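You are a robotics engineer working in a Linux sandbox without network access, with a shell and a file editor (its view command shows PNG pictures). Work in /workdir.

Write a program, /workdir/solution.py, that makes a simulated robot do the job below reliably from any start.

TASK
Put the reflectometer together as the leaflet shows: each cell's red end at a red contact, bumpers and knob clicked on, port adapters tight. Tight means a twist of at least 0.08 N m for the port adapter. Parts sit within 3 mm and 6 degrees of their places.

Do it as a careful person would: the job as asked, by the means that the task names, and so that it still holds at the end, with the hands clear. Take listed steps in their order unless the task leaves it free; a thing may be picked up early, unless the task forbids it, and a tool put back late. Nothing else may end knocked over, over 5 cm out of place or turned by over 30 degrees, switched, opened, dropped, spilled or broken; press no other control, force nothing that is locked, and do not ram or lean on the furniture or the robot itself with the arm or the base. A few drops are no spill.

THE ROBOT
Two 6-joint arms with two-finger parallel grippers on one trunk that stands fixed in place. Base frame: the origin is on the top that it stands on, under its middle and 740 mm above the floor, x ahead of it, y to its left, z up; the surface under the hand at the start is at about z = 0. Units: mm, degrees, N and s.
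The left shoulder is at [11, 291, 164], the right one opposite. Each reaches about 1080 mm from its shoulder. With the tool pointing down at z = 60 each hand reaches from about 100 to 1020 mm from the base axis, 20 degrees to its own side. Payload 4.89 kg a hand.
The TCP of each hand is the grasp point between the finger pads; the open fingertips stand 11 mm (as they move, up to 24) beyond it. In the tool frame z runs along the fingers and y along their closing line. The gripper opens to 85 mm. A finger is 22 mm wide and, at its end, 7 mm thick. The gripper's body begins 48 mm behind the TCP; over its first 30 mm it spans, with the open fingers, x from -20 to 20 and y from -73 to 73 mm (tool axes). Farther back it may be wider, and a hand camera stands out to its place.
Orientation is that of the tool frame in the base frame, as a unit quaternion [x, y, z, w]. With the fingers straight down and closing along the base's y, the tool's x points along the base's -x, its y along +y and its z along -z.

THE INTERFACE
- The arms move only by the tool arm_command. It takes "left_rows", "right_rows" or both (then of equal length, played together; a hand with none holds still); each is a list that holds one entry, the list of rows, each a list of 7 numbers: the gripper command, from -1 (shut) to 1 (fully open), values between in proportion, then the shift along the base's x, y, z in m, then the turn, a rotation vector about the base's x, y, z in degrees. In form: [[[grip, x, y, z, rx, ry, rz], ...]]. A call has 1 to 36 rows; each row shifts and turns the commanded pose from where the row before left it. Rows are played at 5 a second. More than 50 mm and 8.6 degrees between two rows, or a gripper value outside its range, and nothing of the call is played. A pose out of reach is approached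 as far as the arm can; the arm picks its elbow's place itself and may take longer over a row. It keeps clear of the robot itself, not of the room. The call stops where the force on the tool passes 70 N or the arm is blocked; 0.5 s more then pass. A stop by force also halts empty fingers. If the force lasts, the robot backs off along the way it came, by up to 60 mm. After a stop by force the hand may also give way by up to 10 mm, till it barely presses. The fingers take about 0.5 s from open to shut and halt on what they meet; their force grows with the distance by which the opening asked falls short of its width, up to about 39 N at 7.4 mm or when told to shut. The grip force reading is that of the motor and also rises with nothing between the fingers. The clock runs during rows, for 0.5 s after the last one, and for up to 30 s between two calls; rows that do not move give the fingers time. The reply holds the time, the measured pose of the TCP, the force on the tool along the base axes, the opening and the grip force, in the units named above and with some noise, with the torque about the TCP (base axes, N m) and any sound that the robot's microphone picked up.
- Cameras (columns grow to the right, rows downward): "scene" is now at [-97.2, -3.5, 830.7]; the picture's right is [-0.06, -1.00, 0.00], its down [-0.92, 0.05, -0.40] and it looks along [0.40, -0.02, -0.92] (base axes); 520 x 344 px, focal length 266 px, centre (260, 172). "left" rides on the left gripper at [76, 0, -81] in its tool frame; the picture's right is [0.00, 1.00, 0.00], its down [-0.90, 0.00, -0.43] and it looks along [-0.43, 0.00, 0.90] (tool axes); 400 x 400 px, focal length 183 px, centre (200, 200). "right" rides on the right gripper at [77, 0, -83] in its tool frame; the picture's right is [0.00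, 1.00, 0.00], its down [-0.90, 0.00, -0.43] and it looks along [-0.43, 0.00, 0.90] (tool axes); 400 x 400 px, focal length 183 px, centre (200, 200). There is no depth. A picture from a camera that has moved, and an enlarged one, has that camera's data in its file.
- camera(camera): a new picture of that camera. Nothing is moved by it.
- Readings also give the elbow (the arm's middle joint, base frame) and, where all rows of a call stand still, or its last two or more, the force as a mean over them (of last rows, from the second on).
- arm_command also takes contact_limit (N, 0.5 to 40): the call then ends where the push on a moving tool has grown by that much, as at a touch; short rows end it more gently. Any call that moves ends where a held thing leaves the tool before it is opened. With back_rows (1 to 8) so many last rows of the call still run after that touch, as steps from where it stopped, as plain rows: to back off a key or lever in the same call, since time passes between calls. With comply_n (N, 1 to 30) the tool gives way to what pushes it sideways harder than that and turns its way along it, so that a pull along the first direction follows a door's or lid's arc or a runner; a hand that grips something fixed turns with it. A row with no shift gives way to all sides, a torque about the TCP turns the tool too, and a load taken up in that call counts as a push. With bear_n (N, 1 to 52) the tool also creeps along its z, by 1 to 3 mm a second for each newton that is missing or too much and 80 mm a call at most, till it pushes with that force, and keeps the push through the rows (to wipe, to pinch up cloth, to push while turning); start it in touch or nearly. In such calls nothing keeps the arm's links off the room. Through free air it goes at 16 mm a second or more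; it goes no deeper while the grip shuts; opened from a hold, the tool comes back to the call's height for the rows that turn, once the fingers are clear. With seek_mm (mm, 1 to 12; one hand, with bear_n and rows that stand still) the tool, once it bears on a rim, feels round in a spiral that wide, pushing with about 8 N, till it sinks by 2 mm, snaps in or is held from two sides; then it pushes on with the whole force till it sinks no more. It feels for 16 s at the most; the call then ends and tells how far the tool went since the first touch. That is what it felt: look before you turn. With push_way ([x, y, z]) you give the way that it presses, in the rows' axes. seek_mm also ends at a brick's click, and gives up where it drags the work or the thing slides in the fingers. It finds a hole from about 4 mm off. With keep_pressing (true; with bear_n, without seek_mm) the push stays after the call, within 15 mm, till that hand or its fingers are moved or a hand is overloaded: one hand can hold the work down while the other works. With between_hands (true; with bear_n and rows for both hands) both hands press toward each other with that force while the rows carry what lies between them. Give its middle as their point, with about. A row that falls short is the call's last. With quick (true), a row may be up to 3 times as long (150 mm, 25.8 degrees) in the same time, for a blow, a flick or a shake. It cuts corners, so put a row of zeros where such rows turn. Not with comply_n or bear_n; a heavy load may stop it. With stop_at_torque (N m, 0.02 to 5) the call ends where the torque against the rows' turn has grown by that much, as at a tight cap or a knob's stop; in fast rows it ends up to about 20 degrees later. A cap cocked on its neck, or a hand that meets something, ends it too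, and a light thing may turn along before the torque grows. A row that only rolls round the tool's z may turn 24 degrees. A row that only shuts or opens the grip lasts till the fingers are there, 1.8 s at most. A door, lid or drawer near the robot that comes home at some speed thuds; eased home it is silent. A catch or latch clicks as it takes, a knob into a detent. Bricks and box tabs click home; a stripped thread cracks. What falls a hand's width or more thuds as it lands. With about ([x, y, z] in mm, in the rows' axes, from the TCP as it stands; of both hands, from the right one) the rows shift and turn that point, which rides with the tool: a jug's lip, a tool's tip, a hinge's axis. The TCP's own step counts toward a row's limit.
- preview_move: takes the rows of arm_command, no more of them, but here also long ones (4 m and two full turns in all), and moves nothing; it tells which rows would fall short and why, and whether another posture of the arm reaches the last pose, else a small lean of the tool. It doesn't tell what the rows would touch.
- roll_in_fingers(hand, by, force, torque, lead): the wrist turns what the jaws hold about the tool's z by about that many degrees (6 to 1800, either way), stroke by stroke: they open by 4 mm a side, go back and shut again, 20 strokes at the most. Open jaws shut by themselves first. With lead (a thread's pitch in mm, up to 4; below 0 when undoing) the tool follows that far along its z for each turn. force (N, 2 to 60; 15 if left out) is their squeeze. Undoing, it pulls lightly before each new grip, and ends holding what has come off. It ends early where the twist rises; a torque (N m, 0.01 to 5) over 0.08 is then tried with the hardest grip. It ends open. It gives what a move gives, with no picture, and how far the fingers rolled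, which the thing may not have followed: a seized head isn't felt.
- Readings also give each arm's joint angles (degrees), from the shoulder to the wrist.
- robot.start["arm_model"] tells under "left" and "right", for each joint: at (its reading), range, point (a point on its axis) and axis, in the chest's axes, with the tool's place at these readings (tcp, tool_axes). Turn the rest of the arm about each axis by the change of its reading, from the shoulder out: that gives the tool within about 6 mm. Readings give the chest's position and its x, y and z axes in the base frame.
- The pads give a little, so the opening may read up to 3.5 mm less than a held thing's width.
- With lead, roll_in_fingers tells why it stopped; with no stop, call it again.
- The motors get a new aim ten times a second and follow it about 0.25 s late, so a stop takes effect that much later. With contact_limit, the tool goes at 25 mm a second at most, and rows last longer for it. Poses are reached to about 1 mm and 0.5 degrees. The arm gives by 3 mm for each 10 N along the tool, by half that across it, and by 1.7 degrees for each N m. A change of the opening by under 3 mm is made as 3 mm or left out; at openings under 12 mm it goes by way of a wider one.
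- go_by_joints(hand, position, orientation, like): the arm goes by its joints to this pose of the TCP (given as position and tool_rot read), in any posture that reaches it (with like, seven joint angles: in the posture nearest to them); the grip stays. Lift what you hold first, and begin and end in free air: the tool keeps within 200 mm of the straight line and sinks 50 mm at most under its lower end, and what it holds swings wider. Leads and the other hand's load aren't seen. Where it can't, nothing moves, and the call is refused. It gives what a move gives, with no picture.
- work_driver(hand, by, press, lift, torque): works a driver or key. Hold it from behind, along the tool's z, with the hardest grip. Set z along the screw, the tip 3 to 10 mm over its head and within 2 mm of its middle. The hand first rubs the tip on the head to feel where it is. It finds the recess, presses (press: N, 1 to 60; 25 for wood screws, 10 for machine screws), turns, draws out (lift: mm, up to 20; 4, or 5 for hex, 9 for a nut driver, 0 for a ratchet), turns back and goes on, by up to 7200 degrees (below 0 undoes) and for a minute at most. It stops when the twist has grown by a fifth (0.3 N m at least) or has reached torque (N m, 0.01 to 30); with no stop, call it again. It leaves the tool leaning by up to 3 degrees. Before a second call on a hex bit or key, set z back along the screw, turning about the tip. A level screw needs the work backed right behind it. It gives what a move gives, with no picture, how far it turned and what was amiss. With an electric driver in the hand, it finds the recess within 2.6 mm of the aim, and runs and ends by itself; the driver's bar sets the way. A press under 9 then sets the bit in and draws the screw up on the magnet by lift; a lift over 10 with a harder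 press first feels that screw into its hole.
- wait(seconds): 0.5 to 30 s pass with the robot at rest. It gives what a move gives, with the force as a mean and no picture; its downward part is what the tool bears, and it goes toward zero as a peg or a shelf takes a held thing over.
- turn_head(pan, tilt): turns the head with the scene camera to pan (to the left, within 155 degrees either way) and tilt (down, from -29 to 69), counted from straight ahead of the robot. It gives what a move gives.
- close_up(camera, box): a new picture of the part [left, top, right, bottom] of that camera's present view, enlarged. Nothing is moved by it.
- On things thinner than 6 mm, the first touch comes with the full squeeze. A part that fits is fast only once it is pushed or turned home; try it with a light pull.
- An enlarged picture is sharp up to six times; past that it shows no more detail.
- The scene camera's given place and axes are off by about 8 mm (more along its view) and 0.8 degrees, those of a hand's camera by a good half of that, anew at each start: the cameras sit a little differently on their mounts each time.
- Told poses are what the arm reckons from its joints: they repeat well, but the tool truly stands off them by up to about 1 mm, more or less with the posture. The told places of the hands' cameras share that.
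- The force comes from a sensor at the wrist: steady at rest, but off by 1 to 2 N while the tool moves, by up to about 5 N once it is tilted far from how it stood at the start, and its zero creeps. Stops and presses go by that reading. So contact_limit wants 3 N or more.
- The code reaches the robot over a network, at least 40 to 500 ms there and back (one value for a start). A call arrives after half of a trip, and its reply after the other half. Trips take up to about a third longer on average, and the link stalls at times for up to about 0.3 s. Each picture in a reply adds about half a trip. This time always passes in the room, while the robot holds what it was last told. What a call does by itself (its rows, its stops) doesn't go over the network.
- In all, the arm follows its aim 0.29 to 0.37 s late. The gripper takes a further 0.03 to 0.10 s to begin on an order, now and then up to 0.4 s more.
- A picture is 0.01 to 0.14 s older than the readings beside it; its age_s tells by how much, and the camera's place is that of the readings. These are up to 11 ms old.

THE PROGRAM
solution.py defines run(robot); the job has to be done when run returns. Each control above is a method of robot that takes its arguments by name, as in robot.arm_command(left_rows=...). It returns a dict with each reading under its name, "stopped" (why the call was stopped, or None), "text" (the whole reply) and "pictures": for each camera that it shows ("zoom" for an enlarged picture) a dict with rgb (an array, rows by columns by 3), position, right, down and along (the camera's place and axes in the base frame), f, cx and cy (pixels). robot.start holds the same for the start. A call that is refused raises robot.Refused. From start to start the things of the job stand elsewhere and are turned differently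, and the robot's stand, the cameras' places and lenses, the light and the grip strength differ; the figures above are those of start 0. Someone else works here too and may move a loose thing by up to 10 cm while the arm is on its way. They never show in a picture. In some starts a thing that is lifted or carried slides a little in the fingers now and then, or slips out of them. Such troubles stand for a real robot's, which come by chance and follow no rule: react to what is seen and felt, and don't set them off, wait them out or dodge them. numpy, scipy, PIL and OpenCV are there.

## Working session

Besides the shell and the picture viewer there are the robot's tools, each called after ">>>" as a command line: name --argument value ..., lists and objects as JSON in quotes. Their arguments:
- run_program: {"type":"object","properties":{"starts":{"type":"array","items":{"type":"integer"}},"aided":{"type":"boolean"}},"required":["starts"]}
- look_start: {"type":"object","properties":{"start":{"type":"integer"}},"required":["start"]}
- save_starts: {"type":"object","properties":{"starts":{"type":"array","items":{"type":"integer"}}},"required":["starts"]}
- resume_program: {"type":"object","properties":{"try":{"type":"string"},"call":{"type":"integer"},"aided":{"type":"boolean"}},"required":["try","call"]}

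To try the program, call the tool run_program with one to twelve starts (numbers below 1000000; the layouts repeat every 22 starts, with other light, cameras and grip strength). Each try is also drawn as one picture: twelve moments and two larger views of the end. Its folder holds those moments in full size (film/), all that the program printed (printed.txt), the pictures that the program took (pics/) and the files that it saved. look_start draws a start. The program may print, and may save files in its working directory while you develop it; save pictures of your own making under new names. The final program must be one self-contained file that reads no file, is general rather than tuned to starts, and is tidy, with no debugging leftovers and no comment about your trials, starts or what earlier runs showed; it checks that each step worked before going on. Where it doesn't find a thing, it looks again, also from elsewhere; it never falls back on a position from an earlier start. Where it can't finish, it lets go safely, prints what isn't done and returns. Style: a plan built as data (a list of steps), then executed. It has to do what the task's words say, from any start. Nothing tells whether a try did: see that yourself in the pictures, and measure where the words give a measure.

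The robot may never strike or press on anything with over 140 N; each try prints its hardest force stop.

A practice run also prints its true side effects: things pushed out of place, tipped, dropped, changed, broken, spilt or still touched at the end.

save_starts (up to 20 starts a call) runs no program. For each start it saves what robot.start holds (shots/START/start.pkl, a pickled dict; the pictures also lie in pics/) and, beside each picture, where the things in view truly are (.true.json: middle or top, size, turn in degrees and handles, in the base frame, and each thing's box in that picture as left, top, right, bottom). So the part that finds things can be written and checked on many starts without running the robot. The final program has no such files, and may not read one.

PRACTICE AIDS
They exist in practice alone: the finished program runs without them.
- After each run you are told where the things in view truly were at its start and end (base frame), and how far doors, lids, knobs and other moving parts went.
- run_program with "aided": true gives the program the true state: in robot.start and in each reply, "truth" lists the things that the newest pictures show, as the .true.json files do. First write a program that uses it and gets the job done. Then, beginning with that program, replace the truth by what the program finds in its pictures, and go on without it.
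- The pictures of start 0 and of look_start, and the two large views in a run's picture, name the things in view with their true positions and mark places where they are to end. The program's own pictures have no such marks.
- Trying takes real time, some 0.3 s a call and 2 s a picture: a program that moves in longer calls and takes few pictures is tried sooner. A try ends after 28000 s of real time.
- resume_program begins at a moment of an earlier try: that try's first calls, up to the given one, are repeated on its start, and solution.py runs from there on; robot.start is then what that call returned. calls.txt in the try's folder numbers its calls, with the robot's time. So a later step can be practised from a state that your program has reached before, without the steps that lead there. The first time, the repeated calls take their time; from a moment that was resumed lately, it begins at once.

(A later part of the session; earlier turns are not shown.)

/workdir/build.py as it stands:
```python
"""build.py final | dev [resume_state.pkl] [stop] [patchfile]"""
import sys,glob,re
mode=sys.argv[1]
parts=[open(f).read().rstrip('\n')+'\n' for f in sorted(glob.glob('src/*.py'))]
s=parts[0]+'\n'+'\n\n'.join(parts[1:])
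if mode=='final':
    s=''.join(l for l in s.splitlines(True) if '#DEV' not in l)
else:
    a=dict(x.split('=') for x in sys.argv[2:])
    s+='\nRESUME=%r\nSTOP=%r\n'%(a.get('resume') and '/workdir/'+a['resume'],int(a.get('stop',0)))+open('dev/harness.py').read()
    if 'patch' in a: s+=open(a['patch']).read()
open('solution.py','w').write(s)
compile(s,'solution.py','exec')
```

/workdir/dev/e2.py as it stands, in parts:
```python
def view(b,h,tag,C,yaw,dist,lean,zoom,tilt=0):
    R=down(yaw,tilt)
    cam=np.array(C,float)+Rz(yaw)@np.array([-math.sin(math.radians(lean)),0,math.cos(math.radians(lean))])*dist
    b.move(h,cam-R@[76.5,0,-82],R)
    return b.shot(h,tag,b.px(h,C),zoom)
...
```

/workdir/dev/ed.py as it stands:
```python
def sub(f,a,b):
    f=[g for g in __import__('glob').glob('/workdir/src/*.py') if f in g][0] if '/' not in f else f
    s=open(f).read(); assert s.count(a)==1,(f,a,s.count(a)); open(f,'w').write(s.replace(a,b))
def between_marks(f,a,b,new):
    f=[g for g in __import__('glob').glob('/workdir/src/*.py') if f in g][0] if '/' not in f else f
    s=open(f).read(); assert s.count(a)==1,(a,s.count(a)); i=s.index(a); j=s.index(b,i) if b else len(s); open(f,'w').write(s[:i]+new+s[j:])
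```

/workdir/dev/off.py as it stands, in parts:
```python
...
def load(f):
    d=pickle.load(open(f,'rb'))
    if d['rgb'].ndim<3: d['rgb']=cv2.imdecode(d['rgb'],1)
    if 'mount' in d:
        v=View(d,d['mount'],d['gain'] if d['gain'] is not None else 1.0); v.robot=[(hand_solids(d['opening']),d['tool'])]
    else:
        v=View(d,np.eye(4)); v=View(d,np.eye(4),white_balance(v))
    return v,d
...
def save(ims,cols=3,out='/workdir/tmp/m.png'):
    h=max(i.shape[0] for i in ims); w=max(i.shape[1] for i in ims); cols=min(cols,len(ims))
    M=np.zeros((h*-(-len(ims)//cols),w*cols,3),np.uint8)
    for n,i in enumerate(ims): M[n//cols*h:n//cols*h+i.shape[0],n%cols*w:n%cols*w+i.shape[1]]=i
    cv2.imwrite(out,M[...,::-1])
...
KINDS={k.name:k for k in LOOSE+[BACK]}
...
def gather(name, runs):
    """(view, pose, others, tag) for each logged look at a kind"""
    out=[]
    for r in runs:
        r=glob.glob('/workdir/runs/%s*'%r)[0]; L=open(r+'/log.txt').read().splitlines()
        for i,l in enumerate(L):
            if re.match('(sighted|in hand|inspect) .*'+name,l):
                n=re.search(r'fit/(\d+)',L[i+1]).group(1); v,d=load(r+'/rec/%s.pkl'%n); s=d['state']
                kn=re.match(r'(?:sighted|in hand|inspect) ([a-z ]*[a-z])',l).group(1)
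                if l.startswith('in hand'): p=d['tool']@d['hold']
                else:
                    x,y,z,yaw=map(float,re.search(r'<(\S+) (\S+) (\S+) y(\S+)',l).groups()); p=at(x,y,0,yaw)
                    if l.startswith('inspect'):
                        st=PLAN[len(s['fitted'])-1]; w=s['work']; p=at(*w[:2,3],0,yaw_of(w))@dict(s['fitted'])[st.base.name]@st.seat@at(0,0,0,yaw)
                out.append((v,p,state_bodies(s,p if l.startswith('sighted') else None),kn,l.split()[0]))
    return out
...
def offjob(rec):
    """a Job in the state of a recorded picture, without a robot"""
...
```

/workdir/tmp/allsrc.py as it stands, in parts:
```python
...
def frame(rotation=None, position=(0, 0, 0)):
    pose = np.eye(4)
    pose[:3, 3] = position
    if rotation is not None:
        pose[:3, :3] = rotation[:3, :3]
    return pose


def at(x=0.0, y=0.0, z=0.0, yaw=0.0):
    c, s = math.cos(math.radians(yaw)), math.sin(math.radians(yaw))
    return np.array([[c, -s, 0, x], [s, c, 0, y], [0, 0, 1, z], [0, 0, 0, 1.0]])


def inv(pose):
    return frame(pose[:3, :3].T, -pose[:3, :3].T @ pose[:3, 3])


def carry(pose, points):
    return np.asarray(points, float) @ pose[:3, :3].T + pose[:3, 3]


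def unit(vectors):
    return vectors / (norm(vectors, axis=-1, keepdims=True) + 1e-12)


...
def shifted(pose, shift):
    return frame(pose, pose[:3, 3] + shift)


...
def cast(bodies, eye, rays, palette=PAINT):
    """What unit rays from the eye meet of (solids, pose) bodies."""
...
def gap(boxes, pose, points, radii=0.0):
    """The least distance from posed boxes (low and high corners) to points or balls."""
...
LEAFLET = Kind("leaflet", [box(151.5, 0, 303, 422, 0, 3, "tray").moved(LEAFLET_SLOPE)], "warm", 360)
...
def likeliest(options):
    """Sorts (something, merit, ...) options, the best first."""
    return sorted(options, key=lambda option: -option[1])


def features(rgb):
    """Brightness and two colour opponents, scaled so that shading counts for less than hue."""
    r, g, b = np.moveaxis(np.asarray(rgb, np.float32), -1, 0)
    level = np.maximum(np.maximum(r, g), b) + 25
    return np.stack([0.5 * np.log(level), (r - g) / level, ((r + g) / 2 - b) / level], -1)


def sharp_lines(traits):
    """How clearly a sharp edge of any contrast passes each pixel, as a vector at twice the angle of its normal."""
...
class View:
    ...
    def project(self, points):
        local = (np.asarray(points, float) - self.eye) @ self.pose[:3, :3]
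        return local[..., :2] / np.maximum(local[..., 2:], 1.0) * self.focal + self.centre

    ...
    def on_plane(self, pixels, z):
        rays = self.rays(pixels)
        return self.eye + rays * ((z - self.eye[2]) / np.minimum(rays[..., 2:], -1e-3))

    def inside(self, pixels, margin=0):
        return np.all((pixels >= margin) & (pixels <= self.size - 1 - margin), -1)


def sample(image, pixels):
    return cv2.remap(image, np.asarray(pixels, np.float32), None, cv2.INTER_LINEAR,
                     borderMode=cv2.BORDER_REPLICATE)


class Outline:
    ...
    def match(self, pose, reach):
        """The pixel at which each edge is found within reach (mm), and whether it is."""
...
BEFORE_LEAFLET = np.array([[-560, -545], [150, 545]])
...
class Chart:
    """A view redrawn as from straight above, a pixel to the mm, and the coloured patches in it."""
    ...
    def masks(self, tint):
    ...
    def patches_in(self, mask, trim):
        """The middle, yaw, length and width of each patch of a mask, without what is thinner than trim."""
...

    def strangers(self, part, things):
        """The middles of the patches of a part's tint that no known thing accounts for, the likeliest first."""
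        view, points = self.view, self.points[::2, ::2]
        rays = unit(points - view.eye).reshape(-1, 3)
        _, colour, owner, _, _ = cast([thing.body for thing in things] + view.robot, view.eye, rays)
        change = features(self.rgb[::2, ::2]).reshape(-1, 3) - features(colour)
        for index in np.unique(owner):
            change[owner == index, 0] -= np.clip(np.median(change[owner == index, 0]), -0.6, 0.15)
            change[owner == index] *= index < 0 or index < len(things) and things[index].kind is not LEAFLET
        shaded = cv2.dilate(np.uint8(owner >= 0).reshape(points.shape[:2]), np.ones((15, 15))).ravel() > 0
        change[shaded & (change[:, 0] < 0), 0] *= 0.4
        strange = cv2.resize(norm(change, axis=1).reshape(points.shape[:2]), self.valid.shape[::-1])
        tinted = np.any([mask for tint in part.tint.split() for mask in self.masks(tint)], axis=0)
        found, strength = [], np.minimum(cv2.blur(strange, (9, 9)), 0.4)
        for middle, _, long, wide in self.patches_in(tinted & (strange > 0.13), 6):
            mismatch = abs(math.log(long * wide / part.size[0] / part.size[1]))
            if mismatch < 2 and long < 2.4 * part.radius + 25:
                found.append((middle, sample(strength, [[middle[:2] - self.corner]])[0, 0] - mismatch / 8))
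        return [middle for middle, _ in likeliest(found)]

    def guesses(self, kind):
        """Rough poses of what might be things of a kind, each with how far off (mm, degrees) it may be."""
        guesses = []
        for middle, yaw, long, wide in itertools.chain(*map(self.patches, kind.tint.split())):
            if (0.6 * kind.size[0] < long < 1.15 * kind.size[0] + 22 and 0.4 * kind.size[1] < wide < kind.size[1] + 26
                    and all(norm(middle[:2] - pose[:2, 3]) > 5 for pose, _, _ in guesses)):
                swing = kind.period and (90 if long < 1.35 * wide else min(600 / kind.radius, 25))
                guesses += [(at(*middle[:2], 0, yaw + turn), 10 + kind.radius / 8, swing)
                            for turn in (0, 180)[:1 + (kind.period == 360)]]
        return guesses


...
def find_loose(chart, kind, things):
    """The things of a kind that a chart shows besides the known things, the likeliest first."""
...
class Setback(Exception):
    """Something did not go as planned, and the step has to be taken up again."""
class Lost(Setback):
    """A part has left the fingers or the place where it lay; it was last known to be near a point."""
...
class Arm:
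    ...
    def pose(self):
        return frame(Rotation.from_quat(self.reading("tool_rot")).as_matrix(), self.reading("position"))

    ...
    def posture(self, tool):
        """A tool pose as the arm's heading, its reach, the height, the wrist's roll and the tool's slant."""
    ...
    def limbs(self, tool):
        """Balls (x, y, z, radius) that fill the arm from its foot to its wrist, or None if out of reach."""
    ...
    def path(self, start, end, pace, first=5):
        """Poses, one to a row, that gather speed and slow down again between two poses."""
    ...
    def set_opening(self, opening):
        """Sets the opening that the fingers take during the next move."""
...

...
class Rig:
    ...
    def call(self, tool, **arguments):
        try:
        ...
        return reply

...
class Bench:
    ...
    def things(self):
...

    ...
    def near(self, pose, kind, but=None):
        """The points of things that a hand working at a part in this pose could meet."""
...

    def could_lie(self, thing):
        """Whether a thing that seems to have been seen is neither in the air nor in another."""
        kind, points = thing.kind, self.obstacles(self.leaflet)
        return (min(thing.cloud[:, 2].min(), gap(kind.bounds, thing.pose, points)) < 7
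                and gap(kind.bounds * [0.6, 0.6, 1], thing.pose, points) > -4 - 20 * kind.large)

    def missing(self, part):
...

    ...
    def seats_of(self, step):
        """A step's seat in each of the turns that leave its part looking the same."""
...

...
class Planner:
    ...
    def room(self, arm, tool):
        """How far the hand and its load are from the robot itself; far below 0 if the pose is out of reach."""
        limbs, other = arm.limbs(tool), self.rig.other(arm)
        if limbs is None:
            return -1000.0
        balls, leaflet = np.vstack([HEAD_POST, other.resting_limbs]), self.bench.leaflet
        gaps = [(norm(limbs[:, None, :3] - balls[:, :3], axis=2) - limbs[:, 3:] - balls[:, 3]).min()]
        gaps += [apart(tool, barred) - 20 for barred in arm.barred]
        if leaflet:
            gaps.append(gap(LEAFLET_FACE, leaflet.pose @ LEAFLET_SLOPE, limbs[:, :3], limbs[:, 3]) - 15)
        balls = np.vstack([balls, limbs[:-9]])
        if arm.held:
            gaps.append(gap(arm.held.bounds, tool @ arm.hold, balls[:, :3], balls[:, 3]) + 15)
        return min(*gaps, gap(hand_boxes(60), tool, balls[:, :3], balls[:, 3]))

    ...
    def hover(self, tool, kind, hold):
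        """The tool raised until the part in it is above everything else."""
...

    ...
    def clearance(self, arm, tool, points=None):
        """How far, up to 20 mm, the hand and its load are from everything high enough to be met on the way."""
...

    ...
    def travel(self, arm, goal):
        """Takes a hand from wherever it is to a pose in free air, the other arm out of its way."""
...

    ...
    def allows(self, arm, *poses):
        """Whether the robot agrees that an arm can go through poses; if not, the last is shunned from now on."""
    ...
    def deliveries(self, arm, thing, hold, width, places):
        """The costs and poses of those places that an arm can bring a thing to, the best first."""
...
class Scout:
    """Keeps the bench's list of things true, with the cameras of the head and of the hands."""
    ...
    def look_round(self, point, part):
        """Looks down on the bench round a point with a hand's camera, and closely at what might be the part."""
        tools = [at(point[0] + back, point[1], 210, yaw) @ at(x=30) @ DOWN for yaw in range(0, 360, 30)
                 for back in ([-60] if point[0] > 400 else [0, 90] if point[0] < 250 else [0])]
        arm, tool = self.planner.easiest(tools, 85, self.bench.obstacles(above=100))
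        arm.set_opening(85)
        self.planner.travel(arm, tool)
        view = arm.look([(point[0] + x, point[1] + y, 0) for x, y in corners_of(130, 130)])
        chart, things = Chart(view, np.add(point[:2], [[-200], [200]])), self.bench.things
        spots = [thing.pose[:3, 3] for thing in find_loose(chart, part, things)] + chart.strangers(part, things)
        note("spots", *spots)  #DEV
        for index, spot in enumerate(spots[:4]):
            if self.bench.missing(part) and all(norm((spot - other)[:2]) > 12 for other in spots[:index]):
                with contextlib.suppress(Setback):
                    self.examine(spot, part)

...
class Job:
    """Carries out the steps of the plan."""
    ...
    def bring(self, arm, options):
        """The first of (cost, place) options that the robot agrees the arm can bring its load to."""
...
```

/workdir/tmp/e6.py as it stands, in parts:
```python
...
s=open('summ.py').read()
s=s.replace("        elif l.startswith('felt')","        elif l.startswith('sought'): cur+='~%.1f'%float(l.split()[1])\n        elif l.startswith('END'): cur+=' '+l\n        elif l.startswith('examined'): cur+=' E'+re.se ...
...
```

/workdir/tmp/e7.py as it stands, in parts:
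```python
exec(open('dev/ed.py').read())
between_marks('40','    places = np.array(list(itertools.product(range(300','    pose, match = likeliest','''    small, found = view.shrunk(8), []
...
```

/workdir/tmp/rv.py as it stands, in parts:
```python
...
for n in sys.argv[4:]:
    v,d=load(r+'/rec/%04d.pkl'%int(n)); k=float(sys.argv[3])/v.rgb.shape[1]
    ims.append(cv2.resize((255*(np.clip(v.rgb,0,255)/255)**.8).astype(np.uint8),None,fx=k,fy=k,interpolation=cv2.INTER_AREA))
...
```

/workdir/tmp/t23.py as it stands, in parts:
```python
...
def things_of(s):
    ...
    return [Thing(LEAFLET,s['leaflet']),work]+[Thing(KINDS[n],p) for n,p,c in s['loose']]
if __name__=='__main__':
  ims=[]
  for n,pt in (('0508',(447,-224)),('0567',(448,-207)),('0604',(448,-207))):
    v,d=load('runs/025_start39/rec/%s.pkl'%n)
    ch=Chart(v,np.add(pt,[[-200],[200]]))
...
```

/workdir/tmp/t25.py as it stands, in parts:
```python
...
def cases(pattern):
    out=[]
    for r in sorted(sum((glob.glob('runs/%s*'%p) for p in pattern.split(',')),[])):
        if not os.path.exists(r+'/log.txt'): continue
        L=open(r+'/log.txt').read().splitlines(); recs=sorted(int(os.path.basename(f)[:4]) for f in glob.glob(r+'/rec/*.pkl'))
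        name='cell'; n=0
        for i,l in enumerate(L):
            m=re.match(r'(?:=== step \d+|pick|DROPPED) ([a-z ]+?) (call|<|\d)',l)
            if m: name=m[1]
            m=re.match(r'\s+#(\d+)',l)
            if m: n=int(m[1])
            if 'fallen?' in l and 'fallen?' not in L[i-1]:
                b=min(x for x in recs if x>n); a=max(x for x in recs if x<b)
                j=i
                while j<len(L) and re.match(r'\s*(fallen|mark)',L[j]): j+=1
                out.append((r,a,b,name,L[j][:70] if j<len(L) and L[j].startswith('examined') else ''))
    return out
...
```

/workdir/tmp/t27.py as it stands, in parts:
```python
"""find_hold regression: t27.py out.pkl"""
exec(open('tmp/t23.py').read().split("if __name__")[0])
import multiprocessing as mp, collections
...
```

View /workdir/tmp/m.png

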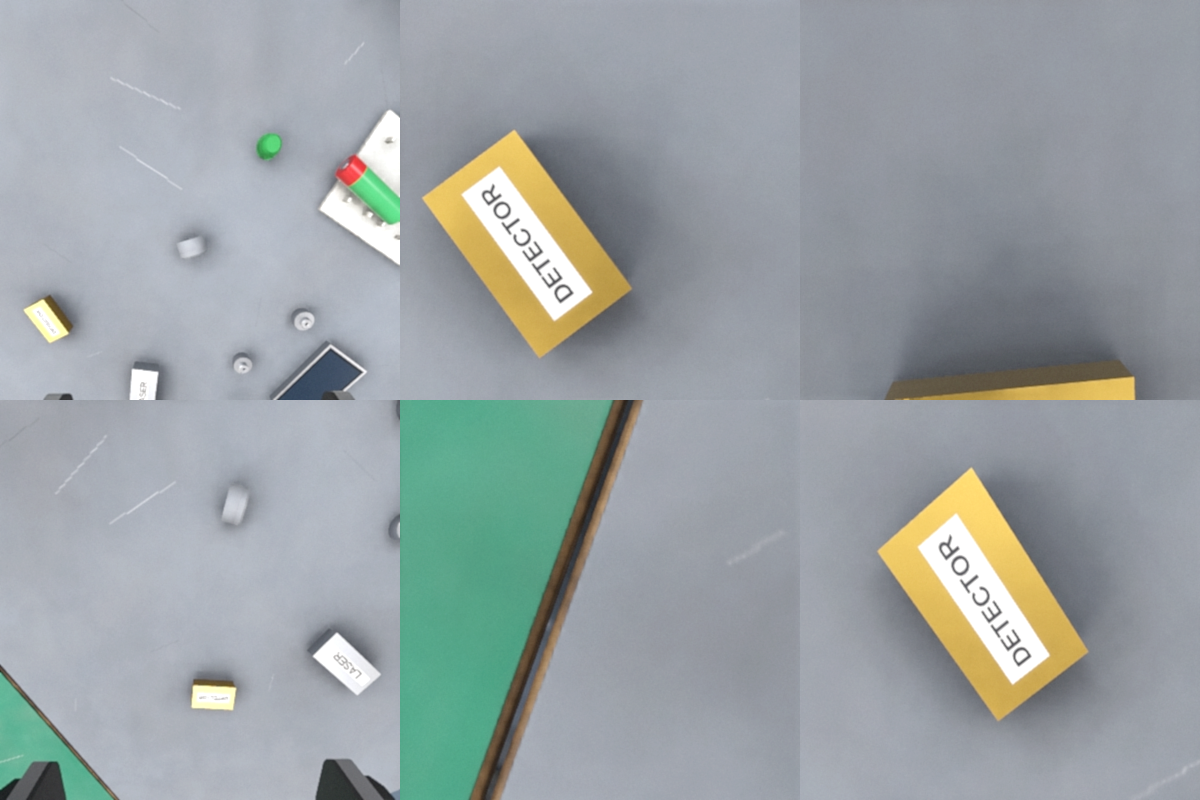

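```bash
cd /workdir && cat > tmp/e.py <<'E'
exec(open('dev/ed.py').read())
sub('55','''        balls = np.vstack([balls, limbs[:-9]])
''','''        balls, wrist = np.vstack([balls, limbs[:-9]]), limbs[-9:]
        if wrist[-1, 2] < 160:
            gaps += [gap(thing.kind.bounds, thing.pose, wrist[:, :3], wrist[:, 3] + 10)
                     for thing in self.bench.things if thing is not leaflet] + [wrist[-1, 2] - 80]
''')
E
python3 tmp/e.py; cat > tmp/t30.py <<'E'
exec(open('dev/off.py').read())
job,d=offjob('runs/028_start42/rec/0102.pkl'); a=job.rig.arms[1]; P=job.planner
t=d['tool']; L=a.limbs(t); print(t[:3,3],a.posture(t),P.room(a,t),L[-9:])
print([(x.kind.name,round(gap(x.kind.bounds,x.pose,L[-9:,:3],L[-9:,3]))) for x in job.bench.things][:6])
E
python3 tmp/t30.py
cat > tmp/t32.py <<'E'
"""replays look_round: t32.py runs"""
exec(open('tmp/t23.py').read().split("if __name__")[0])
import multiprocessing as mp
def note(*a): pass
def cases(pattern):
    out=[]
    for r in sorted(sum((glob.glob('runs/%s*'%p) for p in pattern.split(',')),[])):
        if not os.path.exists(r+'/log.txt'): continue
        L=open(r+'/log.txt').read().splitlines(); recs=sorted(int(os.path.basename(f)[:4]) for f in glob.glob(r+'/rec/*.pkl'))
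        name='cell'; n=0
        for i,l in enumerate(L):
            m=re.match(r'(?:=== step \d+|pick|DROPPED) ([a-z ]+?) (call|<|\d)',l)
            if m: name=m[1]
            m=re.match(r'\s+#(\d+)',l)
            if m: n=int(m[1])
            if l.startswith('spots'):
                t=next((x for x in L[i:] if re.match('again|DROPPED|NOT F',x)),'')
                m=re.match('again %s <(\S+) (\S+)'%name,t)
                out.append((r,min(x for x in recs if x>n),name,m and np.array(m.groups(),float)))
    return out
def chart_of(c):
    v,d=load(c[0]+'/rec/%04d.pkl'%c[1]); p=v.on_plane(v.size/2,0)
    return Chart(v,np.add(p[:2],[[-200],[200]])),d
def do(c):
    ch,d=chart_of(c); S=ch.strangers(KINDS[c[2]],things_of(d['state']))
    if c[3] is not None and not ch.view.inside(ch.view.project([*c[3],10])): c=(*c[:3],None)
    r=[i for i,s in enumerate(S) if c[3] is not None and norm(s[:2]-c[3])<18]
    return '%s:%d %s n=%d %s'%(c[0][5:].replace('_start','s'),c[1],c[2][:8],len(S),'rank %d'%r[0] if r else 'MISSED' if c[3] is not None else np.round([s[:2] for s in S[:2]]).astype(int).tolist())
if __name__=='__main__':
    with mp.Pool(2) as P: print(' | '.join(P.map(do,[c for c in cases(sys.argv[1]) if not('025_start39' in c[0] and c[1]>645)])))
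E
python3 tmp/t32.py 022,023,025,026,027,028
```

```text
[305.1 141.   44.6] [ -54.62  245.6    44.6  -145.69    0.51    0.71] 1.8718000413755504 [[175.56 244.9  180.12  45.25]
 [169.28 253.75 149.31  44.17]
 [163.   262.6  118.5   43.08]
 [156.71 271.45  87.69  42.  ]
 [156.71 271.45  87.69  42.  ]
 [130.83 253.06  87.69  44.  ]
 [104.94 234.68  87.69  46.  ]
 [ 79.06 216.29  87.69  48.  ]
 [ 53.17 197.91  87.69  50.  ]]
[('leaflet', 291), ('work', 88), ('front shell', 12), ('keypad board', 152), ('cell', 402), ('cell', 261)]
022s10:152 detector n=11 [[390, 59], [392, -12]] | 022s10:176 detector n=4 [[290, -1026], [261, -1118]] | 022s10:199 detector n=1 [[236, -570]] | 022s10:208 detector n=4 [[209, -256], [350, -295]] | 022s10:221 detector n=10 [[96, -352], [178, -194]] | 022s11:117 laser mo n=4 rank 2 | 022s12:72 cell n=1 rank 0 | 022s12:317 display  n=3 MISSED | 022s12:336 display  n=3 MISSED | 023s10:149 detector n=7 rank 1 | 023s13:289 display  n=4 MISSED | 023s13:308 display  n=2 MISSED | 023s18:295 front sh n=0 [] | 023s18:300 front sh n=0 [] | 023s18:303 front sh n=0 [] | 023s18:306 front sh n=1 [[227, 312]] | 023s18:316 front sh n=1 rank 0 | 023s21:425 corner b n=1 rank 0 | 023s21:569 port ada n=4 rank 3 | 023s21:588 port ada n=4 rank 1 | 025s23:42 cell n=1 [[104, 112]] | 025s23:202 red key  n=1 rank 0 | 025s23:328 front sh n=0 [] | 025s23:333 front sh n=0 [] | 025s23:336 front sh n=0 [] | 025s23:339 front sh n=0 [] | 025s23:344 front sh n=1 rank 0 | 025s27:285 display  n=4 MISSED | 025s28:94 cell n=1 rank 0 | 025s28:173 detector n=4 rank 0 | 025s39:79 cell n=2 rank 0 | 025s39:98 cell n=2 rank 0 | 025s39:508 port ada n=2 MISSED | 025s39:545 port ada n=3 [[600, 156], [392, 272]] | 025s39:567 port ada n=2 MISSED | 025s39:604 port ada n=3 rank 2 | 025s39:638 port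 ada n=11 [[324, 52], [322, -16]] | 025s46:66 cell n=1 rank 0 | 025s48:136 detector n=3 rank 0 | 025s53:132 detector n=2 rank 0 | 025s53:159 detector n=1 rank 0 | 025s53:292 blue key n=0 [] | 025s53:295 blue key n=1 rank 0 | 025s53:303 blue key n=0 [] | 025s53:306 blue key n=0 [] | 025s53:313 blue key n=0 [] | 025s53:316 blue key n=0 [] | 025s53:319 blue key n=0 [] | 025s53:325 blue key n=0 [] | 025s53:328 blue key n=0 [] | 025s53:341 blue key n=0 [] | 025s53:344 blue key n=1 rank 0 | 025s53:433 green ke n=4 rank 0 | 026s42:21 port ada n=4 MISSED | 026s42:32 port ada n=4 MISSED | 026s42:62 port ada n=16 [[397, 400], [440, 352]] | 026s42:110 port ada n=6 [[405, -120], [432, -238]] | 026s42:131 port ada n=5 [[432, -239], [450, -172]] | 026s42:148 port ada n=8 [[322, -56], [432, -238]] | 026s42:179 port ada n=6 [[401, -121], [402, -156]] | 026s42:200 port ada n=7 [[321, -56], [432, -238]] | 026s42:236 port ada n=7 [[402, -121], [432, -238]] | 026s42:285 red key  n=1 [[298, 139]] | 026s42:296 red key  n=1 [[299, 138]] | 026s42:307 red key  n=2 [[300, 138], [168, 52]] | 026s42:339 blue key n=1 rank 0 | 027s42:21 port ada n=8 rank 2 | 027s42:66 port ada n=5 rank 2 | 027s42:122 port ada n=2 rank 1 | 027s42:146 port ada n=3 rank 1 | 027s42:217 red key  n=2 rank 0 | 028s42:25 red key  n=1 rank 0 | 028s42:66 red key  n=1 rank 0 | 028s42:111 red key  n=3 rank 0 | 028s42:170 blue key n=1 rank 0 | 028s42:236 blue key n=1 rank 0 | 028s42:261 blue key n=1 rank 0 | 028s42:351 jog knob n=2 [[483, -415], [504, -420]] | 028s42:375 jog knob n=2 [[468, -570], [500, -417]] | 028s42:413 corner b n=2 [[111, 106], [408, 128]] | 028s42:437 corner b n=3 rank 0 | 028s42:494 corner b n=2 rank 0/workdir/tmp/t32.py:18: SyntaxWarning: invalid escape sequence '\S'
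  m=re.match('again %s <(\S+) (\S+)'%name,t)
```

```bash
cd /workdir && sed -i "s/re.match('again %s/re.match(r'again %s/" tmp/t32.py && cat > tmp/e.py <<'E'
exec(open('dev/ed.py').read())
sub('55','wrist[:, 3] + 10)','wrist[:, 3] + 25)')
sub('55','wrist[-1, 2] - 80]','wrist[-1, 2] - 90]')
sub('55','wrist[-1, 2] < 160','wrist[-1, 2] < 175')
E
python3 tmp/e.py; cat > tmp/t33.py <<'E'
exec(open('tmp/t32.py').read().split("if __name__=='__main__':\n    with")[0])
ims=[]
for c in (('runs/028_start42',351),('runs/028_start42',375),('runs/025_start39',508),('runs/026_start42',21)):
    ch,d=chart_of(c)
    ground = cv2.medianBlur(np.clip(ch.value / 1.5, 0, 255).astype(np.uint8), 61) * 1.5 + 1
    ratio=np.log(ch.value/ground+1e-3)
    lines=norm(sharp_lines(features(ch.rgb)),axis=2)
    ims.append([np.clip(ch.rgb,0,255).astype(np.uint8),np.dstack([np.clip(ratio*1500,0,255),lines*0,np.clip(-ratio*800,0,255)]).astype(np.uint8),np.dstack([lines*255]*3).astype(np.uint8)])
save([cv2.resize(x[k],(320,320)) for k in range(3) for x in ims],4)
E
python3 tmp/t33.py
```

```text
(no output)
```

View /workdir/tmp/m.png

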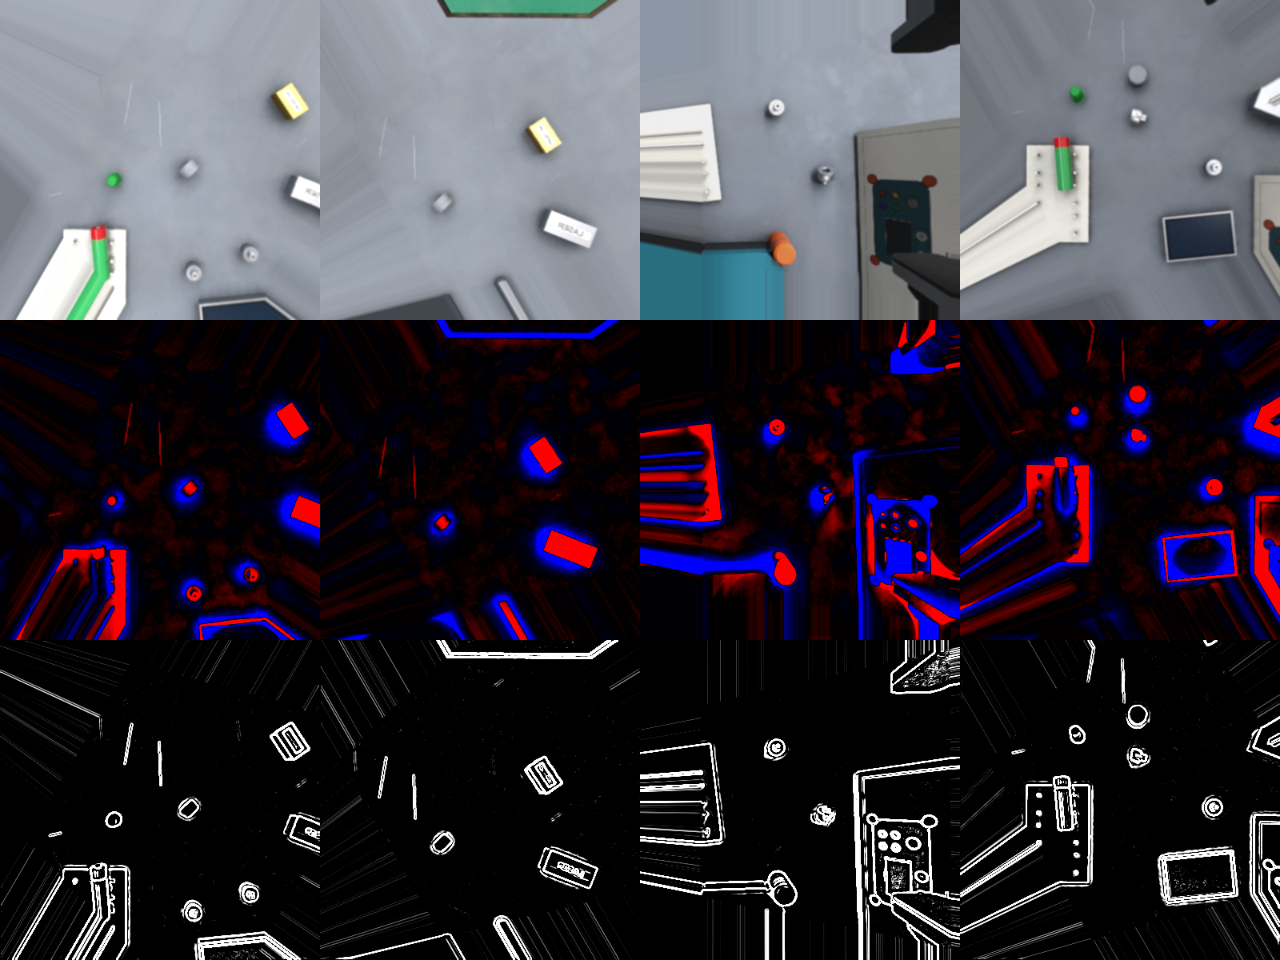

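```bash
cd /workdir && cat > tmp/e.py <<'E'
exec(open('dev/ed.py').read())
between_marks('40','    def strangers(','    def guesses(','''    def strangeness(self, things):
        """How far each pixel differs from what the known things would show there, and whether one is near."""
        view, points = self.view, self.points[::2, ::2]
        rays = unit(points - view.eye).reshape(-1, 3)
        _, colour, owner, _, _ = cast([thing.body for thing in things] + view.robot, view.eye, rays)
        change = features(self.rgb[::2, ::2]).reshape(-1, 3) - features(colour)
        for index in np.unique(owner):
            change[owner == index, 0] -= np.clip(np.median(change[owner == index, 0]), -0.6, 0.15)
            change[owner == index] *= index < 0 or index < len(things) and things[index].kind is not LEAFLET
        shaded = cv2.dilate(np.uint8(owner >= 0).reshape(points.shape[:2]), np.ones((15, 15)))
        change[(shaded.ravel() > 0) & (change[:, 0] < 0), 0] *= 0.4
        strange = norm(change, axis=1).reshape(shaded.shape)
        return [cv2.resize(image, self.valid.shape[::-1]) for image in (strange, shaded)]

    def strangers(self, part, things):
        """The middles of the patches that could be a part and that no known thing accounts for, the likeliest first."""
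        def value(image, point):
            return sample(image, [[point[:2] - self.corner]])[0, 0]

        strange, shaded = self.strangeness(things)
        tinted = np.any([mask for tint in part.tint.split() for mask in self.masks(tint)], axis=0)
        found, strength = [], np.minimum(cv2.blur(strange, (9, 9)), 0.4)
        for middle, _, long, wide in self.patches_in(tinted & (strange > 0.13), 6):
            mismatch = abs(math.log(long * wide / part.size[0] / part.size[1]))
            if mismatch < 2 and long < 2.4 * part.radius + 25:
                found.append((middle, value(strength, middle) - mismatch / 8))
        for middle, _, long, wide in self.patches_in(norm(sharp_lines(features(self.rgb)), axis=2) > 0.5, 1):
            if ("pale" in part.tint and value(self.saturation, middle) < 0.3 and not value(shaded, middle)
                    and part.size.min() < wide and 0.9 * part.size.max() < long < norm(part.size) + 12):
                found.append((middle, 0.5))
        return [middle for middle, _ in likeliest(found)]

''')
sub('58','''        spots = [thing.pose[:3, 3] for thing in find_loose(chart, part, things)] + chart.strangers(part, things)
''','''        spots = [thing.pose[:3, 3] for thing in find_loose(chart, part, things)] + chart.strangers(part, things)
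        spots = [spot for index, spot in enumerate(spots) if self.bench.is_under(spot)
                 and all(norm((spot - other)[:2]) > 14 for other in spots[:index])]
''')
sub('58','''        for index, spot in enumerate(spots[:4]):
            if self.bench.missing(part) and all(norm((spot - other)[:2]) > 12 for other in spots[:index]):
''','''        for spot in spots[:4]:
            if self.bench.missing(part):
''')
sub('55','''    def could_lie(''','''    def is_under(self, point):
        return abs(point[1] - self.leaflet.pose[1, 3]) < BEFORE_LEAFLET[1, 1]

    def could_lie(''')
E
python3 tmp/e.py; python3 tmp/t32.py 022,023,025,026,027,028 | tr '|' '\n' | grep 'port\|jog\|laser\|detec\|displ' | tr '\n' '|'
```

```text
022s10:152 detector n=11 [[390, 59], [392, -12]] | 022s10:176 detector n=4 [[290, -1026], [261, -1118]] | 022s10:199 detector n=1 [[236, -570]] | 022s10:208 detector n=4 [[209, -256], [350, -295]] | 022s10:221 detector n=10 [[96, -352], [178, -194]] | 022s11:117 laser mo n=5 rank 0 | 022s12:317 display  n=3 MISSED | 022s12:336 display  n=3 MISSED | 023s10:149 detector n=8 rank 0 | 023s13:289 display  n=4 MISSED | 023s13:308 display  n=2 MISSED | 023s21:569 port ada n=5 rank 0 | 023s21:588 port ada n=5 rank 0 | 025s27:285 display  n=6 rank 0 | 025s28:173 detector n=5 rank 0 | 025s39:508 port ada n=3 MISSED | 025s39:545 port ada n=3 [[600, 156], [392, 272]] | 025s39:567 port ada n=3 MISSED | 025s39:604 port ada n=4 rank 3 | 025s39:638 port ada n=11 [[324, 52], [322, -16]] | 025s48:136 detector n=4 rank 0 | 025s53:132 detector n=2 rank 0 | 025s53:159 detector n=1 rank 0 | 026s42:21 port ada n=5 MISSED | 026s42:32 port ada n=5 MISSED | 026s42:62 port ada n=16 [[397, 400], [440, 352]] | 026s42:110 port ada n=8 [[435, -245], [355, -292]] | 026s42:131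 port ada n=7 [[435, -244], [357, -291]] | 026s42:148 port ada n=10 [[435, -243], [357, -292]] | 026s42:179 port ada n=8 [[435, -244], [356, -294]] | 026s42:200 port ada n=9 [[437, -243], [358, -293]] | 026s42:236 port ada n=9 [[435, -245], [357, -292]] | 027s42:21 port ada n=9 rank 0 | 027s42:66 port ada n=6 rank 0 | 027s42:122 port ada n=3 rank 0 | 027s42:146 port ada n=4 rank 0 | 028s42:351 jog knob n=3 [[374, -336], [483, -415]] | 028s42:375 jog knob n=3 [[374, -336], [468, -570]] |
```

```bash
cd /workdir && for f in runs/01[78]_*/log.txt runs/02[1235]_*/log.txt; do grep -B1 'SETBACK.*slipped' $f | grep -v '^--' | paste - - | sed -E "s#^ *#$(echo $f | cut -c6-16) #; s/F \[.* o /o /; s/stopped in row ([0-9]+).*SETBACK the/row \1/; s/slipped.*//; s/ t[0-9]+\/[0-9]+//" | cut -c1-130; done
```

```text
017_start24 #60 r 16  [246.8, 12.8, 86.6] o 0.00 20.30 row 13 cell 
018_start0/ #111 l 20  [169.7, -319.9, 88.2] o 0.00 31.00 row 5 laser module 
018_start0/ #417 r 20  [234.9, 128.4, 103.6] o 0.00 30.40 row 19 front shell 
018_start5/ #109 r 20  [378.6, -345.2, 92.2] o 0.00 26.10 row 6 laser module 
018_start5/ #145 r 21  [309.3, -46.2, 92.3] o 0.00 11.40 row 21 detector module 
018_start6/ #390 r 16  [128.9, 169.3, 103.9] o 0.00 33.20 row 7 front shell 
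021_start29 #39 r 20  [447.3, -395.7, 89.9] o 0.00 33.90 row 7 laser module 
022_start12 #333 l 16  [344.9, -86.5, 89.2] o 0.00 32.00 row 8 display module 
023_start13 #286 r 20  [373.3, -190.2, 88.0] o 0.00 19.80 row 7 display module 
023_start13 #305 r 20  [373.1, -183.9, 85.9] o 0.00 19.20 row 5 display module 
023_start21 #422 l 21  [407.8, 148.3, 97.0] o 0.00 18.90 row 11 corner bumper 
023_start21 #566 r 26  [371.3, -133.2, 111.4] o 0.00 18.60 row 16 port adapter 
023_start21 #585 r 19  [371.3, -153.2, 110.3] o 0.00 18.30 row 9 port adapter 
025_start23 #39 r 25  [102.4, 117.8, 86.5] o 0.00 29.30 row 25 cell 
025_start28 #91 r 34  [261.9, -373.8, 79.8] o 0.00 18.70 row 16 cell 
025_start28 #170 r 22  [350.4, -468.1, 88.3] o 0.00 18.40 row 11 detector module 
025_start39 #76 r 33  [275.5, -231.1, 87.2] o 0.00 26.90 row 7 cell 
025_start39 #95 r 33  [279.1, -229.6, 86.6] o 0.00 25.80 row 8 cell 
025_start39 #505 r 20  [447.4, -224.2, 95.5] o 0.00 26.40 row 7 port adapter 
025_start46 #63 r 16  [176.7, -139.3, 85.9] o 0.00 32.00 row 6 cell 
025_start53 #129 r 25  [334.1, -458.5, 87.8] o 0.00 32.00 row 6 detector module 
```

```bash
cd /workdir && cat > tmp/stress.py <<'E'

_insert = Job.insert
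def stress_insert(self, arm, step):
    if not hasattr(self, "rng"):
        self.rng = np.random.default_rng(SEED + int(abs(self.bench.work.pose[0, 3]))); self.dropped = []
    n = len(self.bench.fitted)
    if n not in self.dropped:
        self.dropped.append(n)
        if self.rng.random() < CHANCE.get(step.kind.name, CHANCE[None]):
            P, kind = self.planner, arm.held
            seat = self.bring(arm, P.deliveries(arm, arm.load, arm.hold, arm.width, self.bench.seats_of(step)))
            for _ in range(20):
                spot = carry(self.bench.work.pose, self.rng.uniform(-1, 1, 3) * [105, 65, 0])
                if kind.large: spot = carry(self.bench.work.pose, self.rng.uniform(-1, 1, 3) * [130, 110, 0] * self.rng.choice([0.1, 1, 1]))
                way = at(yaw=self.rng.uniform(0, 360))[:3, 0] * self.rng.uniform(3, 25)
                tool = P.hover(frame(seat, spot) @ inv(arm.hold), kind, arm.hold)
                poses = [shifted(tool, way * k) for k in range(-3, 3)]
                if min(P.clearance(arm, p) for p in poses) > 13 and P.allows(arm, poses[0], poses[-1]):
                    P.travel(arm, poses[0])
                    rows = arm.rows(poses[1:], arm.aim)
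                    arm.set_opening(arm.width + 8)
                    for r in rows[2:]: r[0] = arm.grip
                    self.rig.call("arm_command", **{arm.name + "_rows": [rows]})
                    arm.aim, arm.held = poses[-1], None
                    note("DROPPED", kind.name, inv(self.bench.work.pose) @ frame(seat, spot))
                    raise Lost("dropped on purpose", arm.pose[:3, 3])
    return _insert(self, arm, step)
Job.insert = stress_insert
ATTEMPTS = 9
_search = Scout.search
def stress_search(self, part, point=None):
    if getattr(self, "fails", 0) > 0: raise Setback("gave up")
    try: _search(self, part, point)
    except Setback:
        self.fails = 1; note("NOT FOUND"); raise
Scout.search = stress_search
E
cat tmp/stress.py > tmp/p.py; echo 'SEED=1; CHANCE={None:0.3,"keypad board":0.4,"front shell":0.6,"display module":0.5,"laser module":0.4,"detector module":0.4,"jog knob":0.7,"port adapter":0.5}' >> tmp/p.py; python3 build.py dev patch=tmp/p.py; cp -r src tmp/src_029
```

```text
(no output)
```

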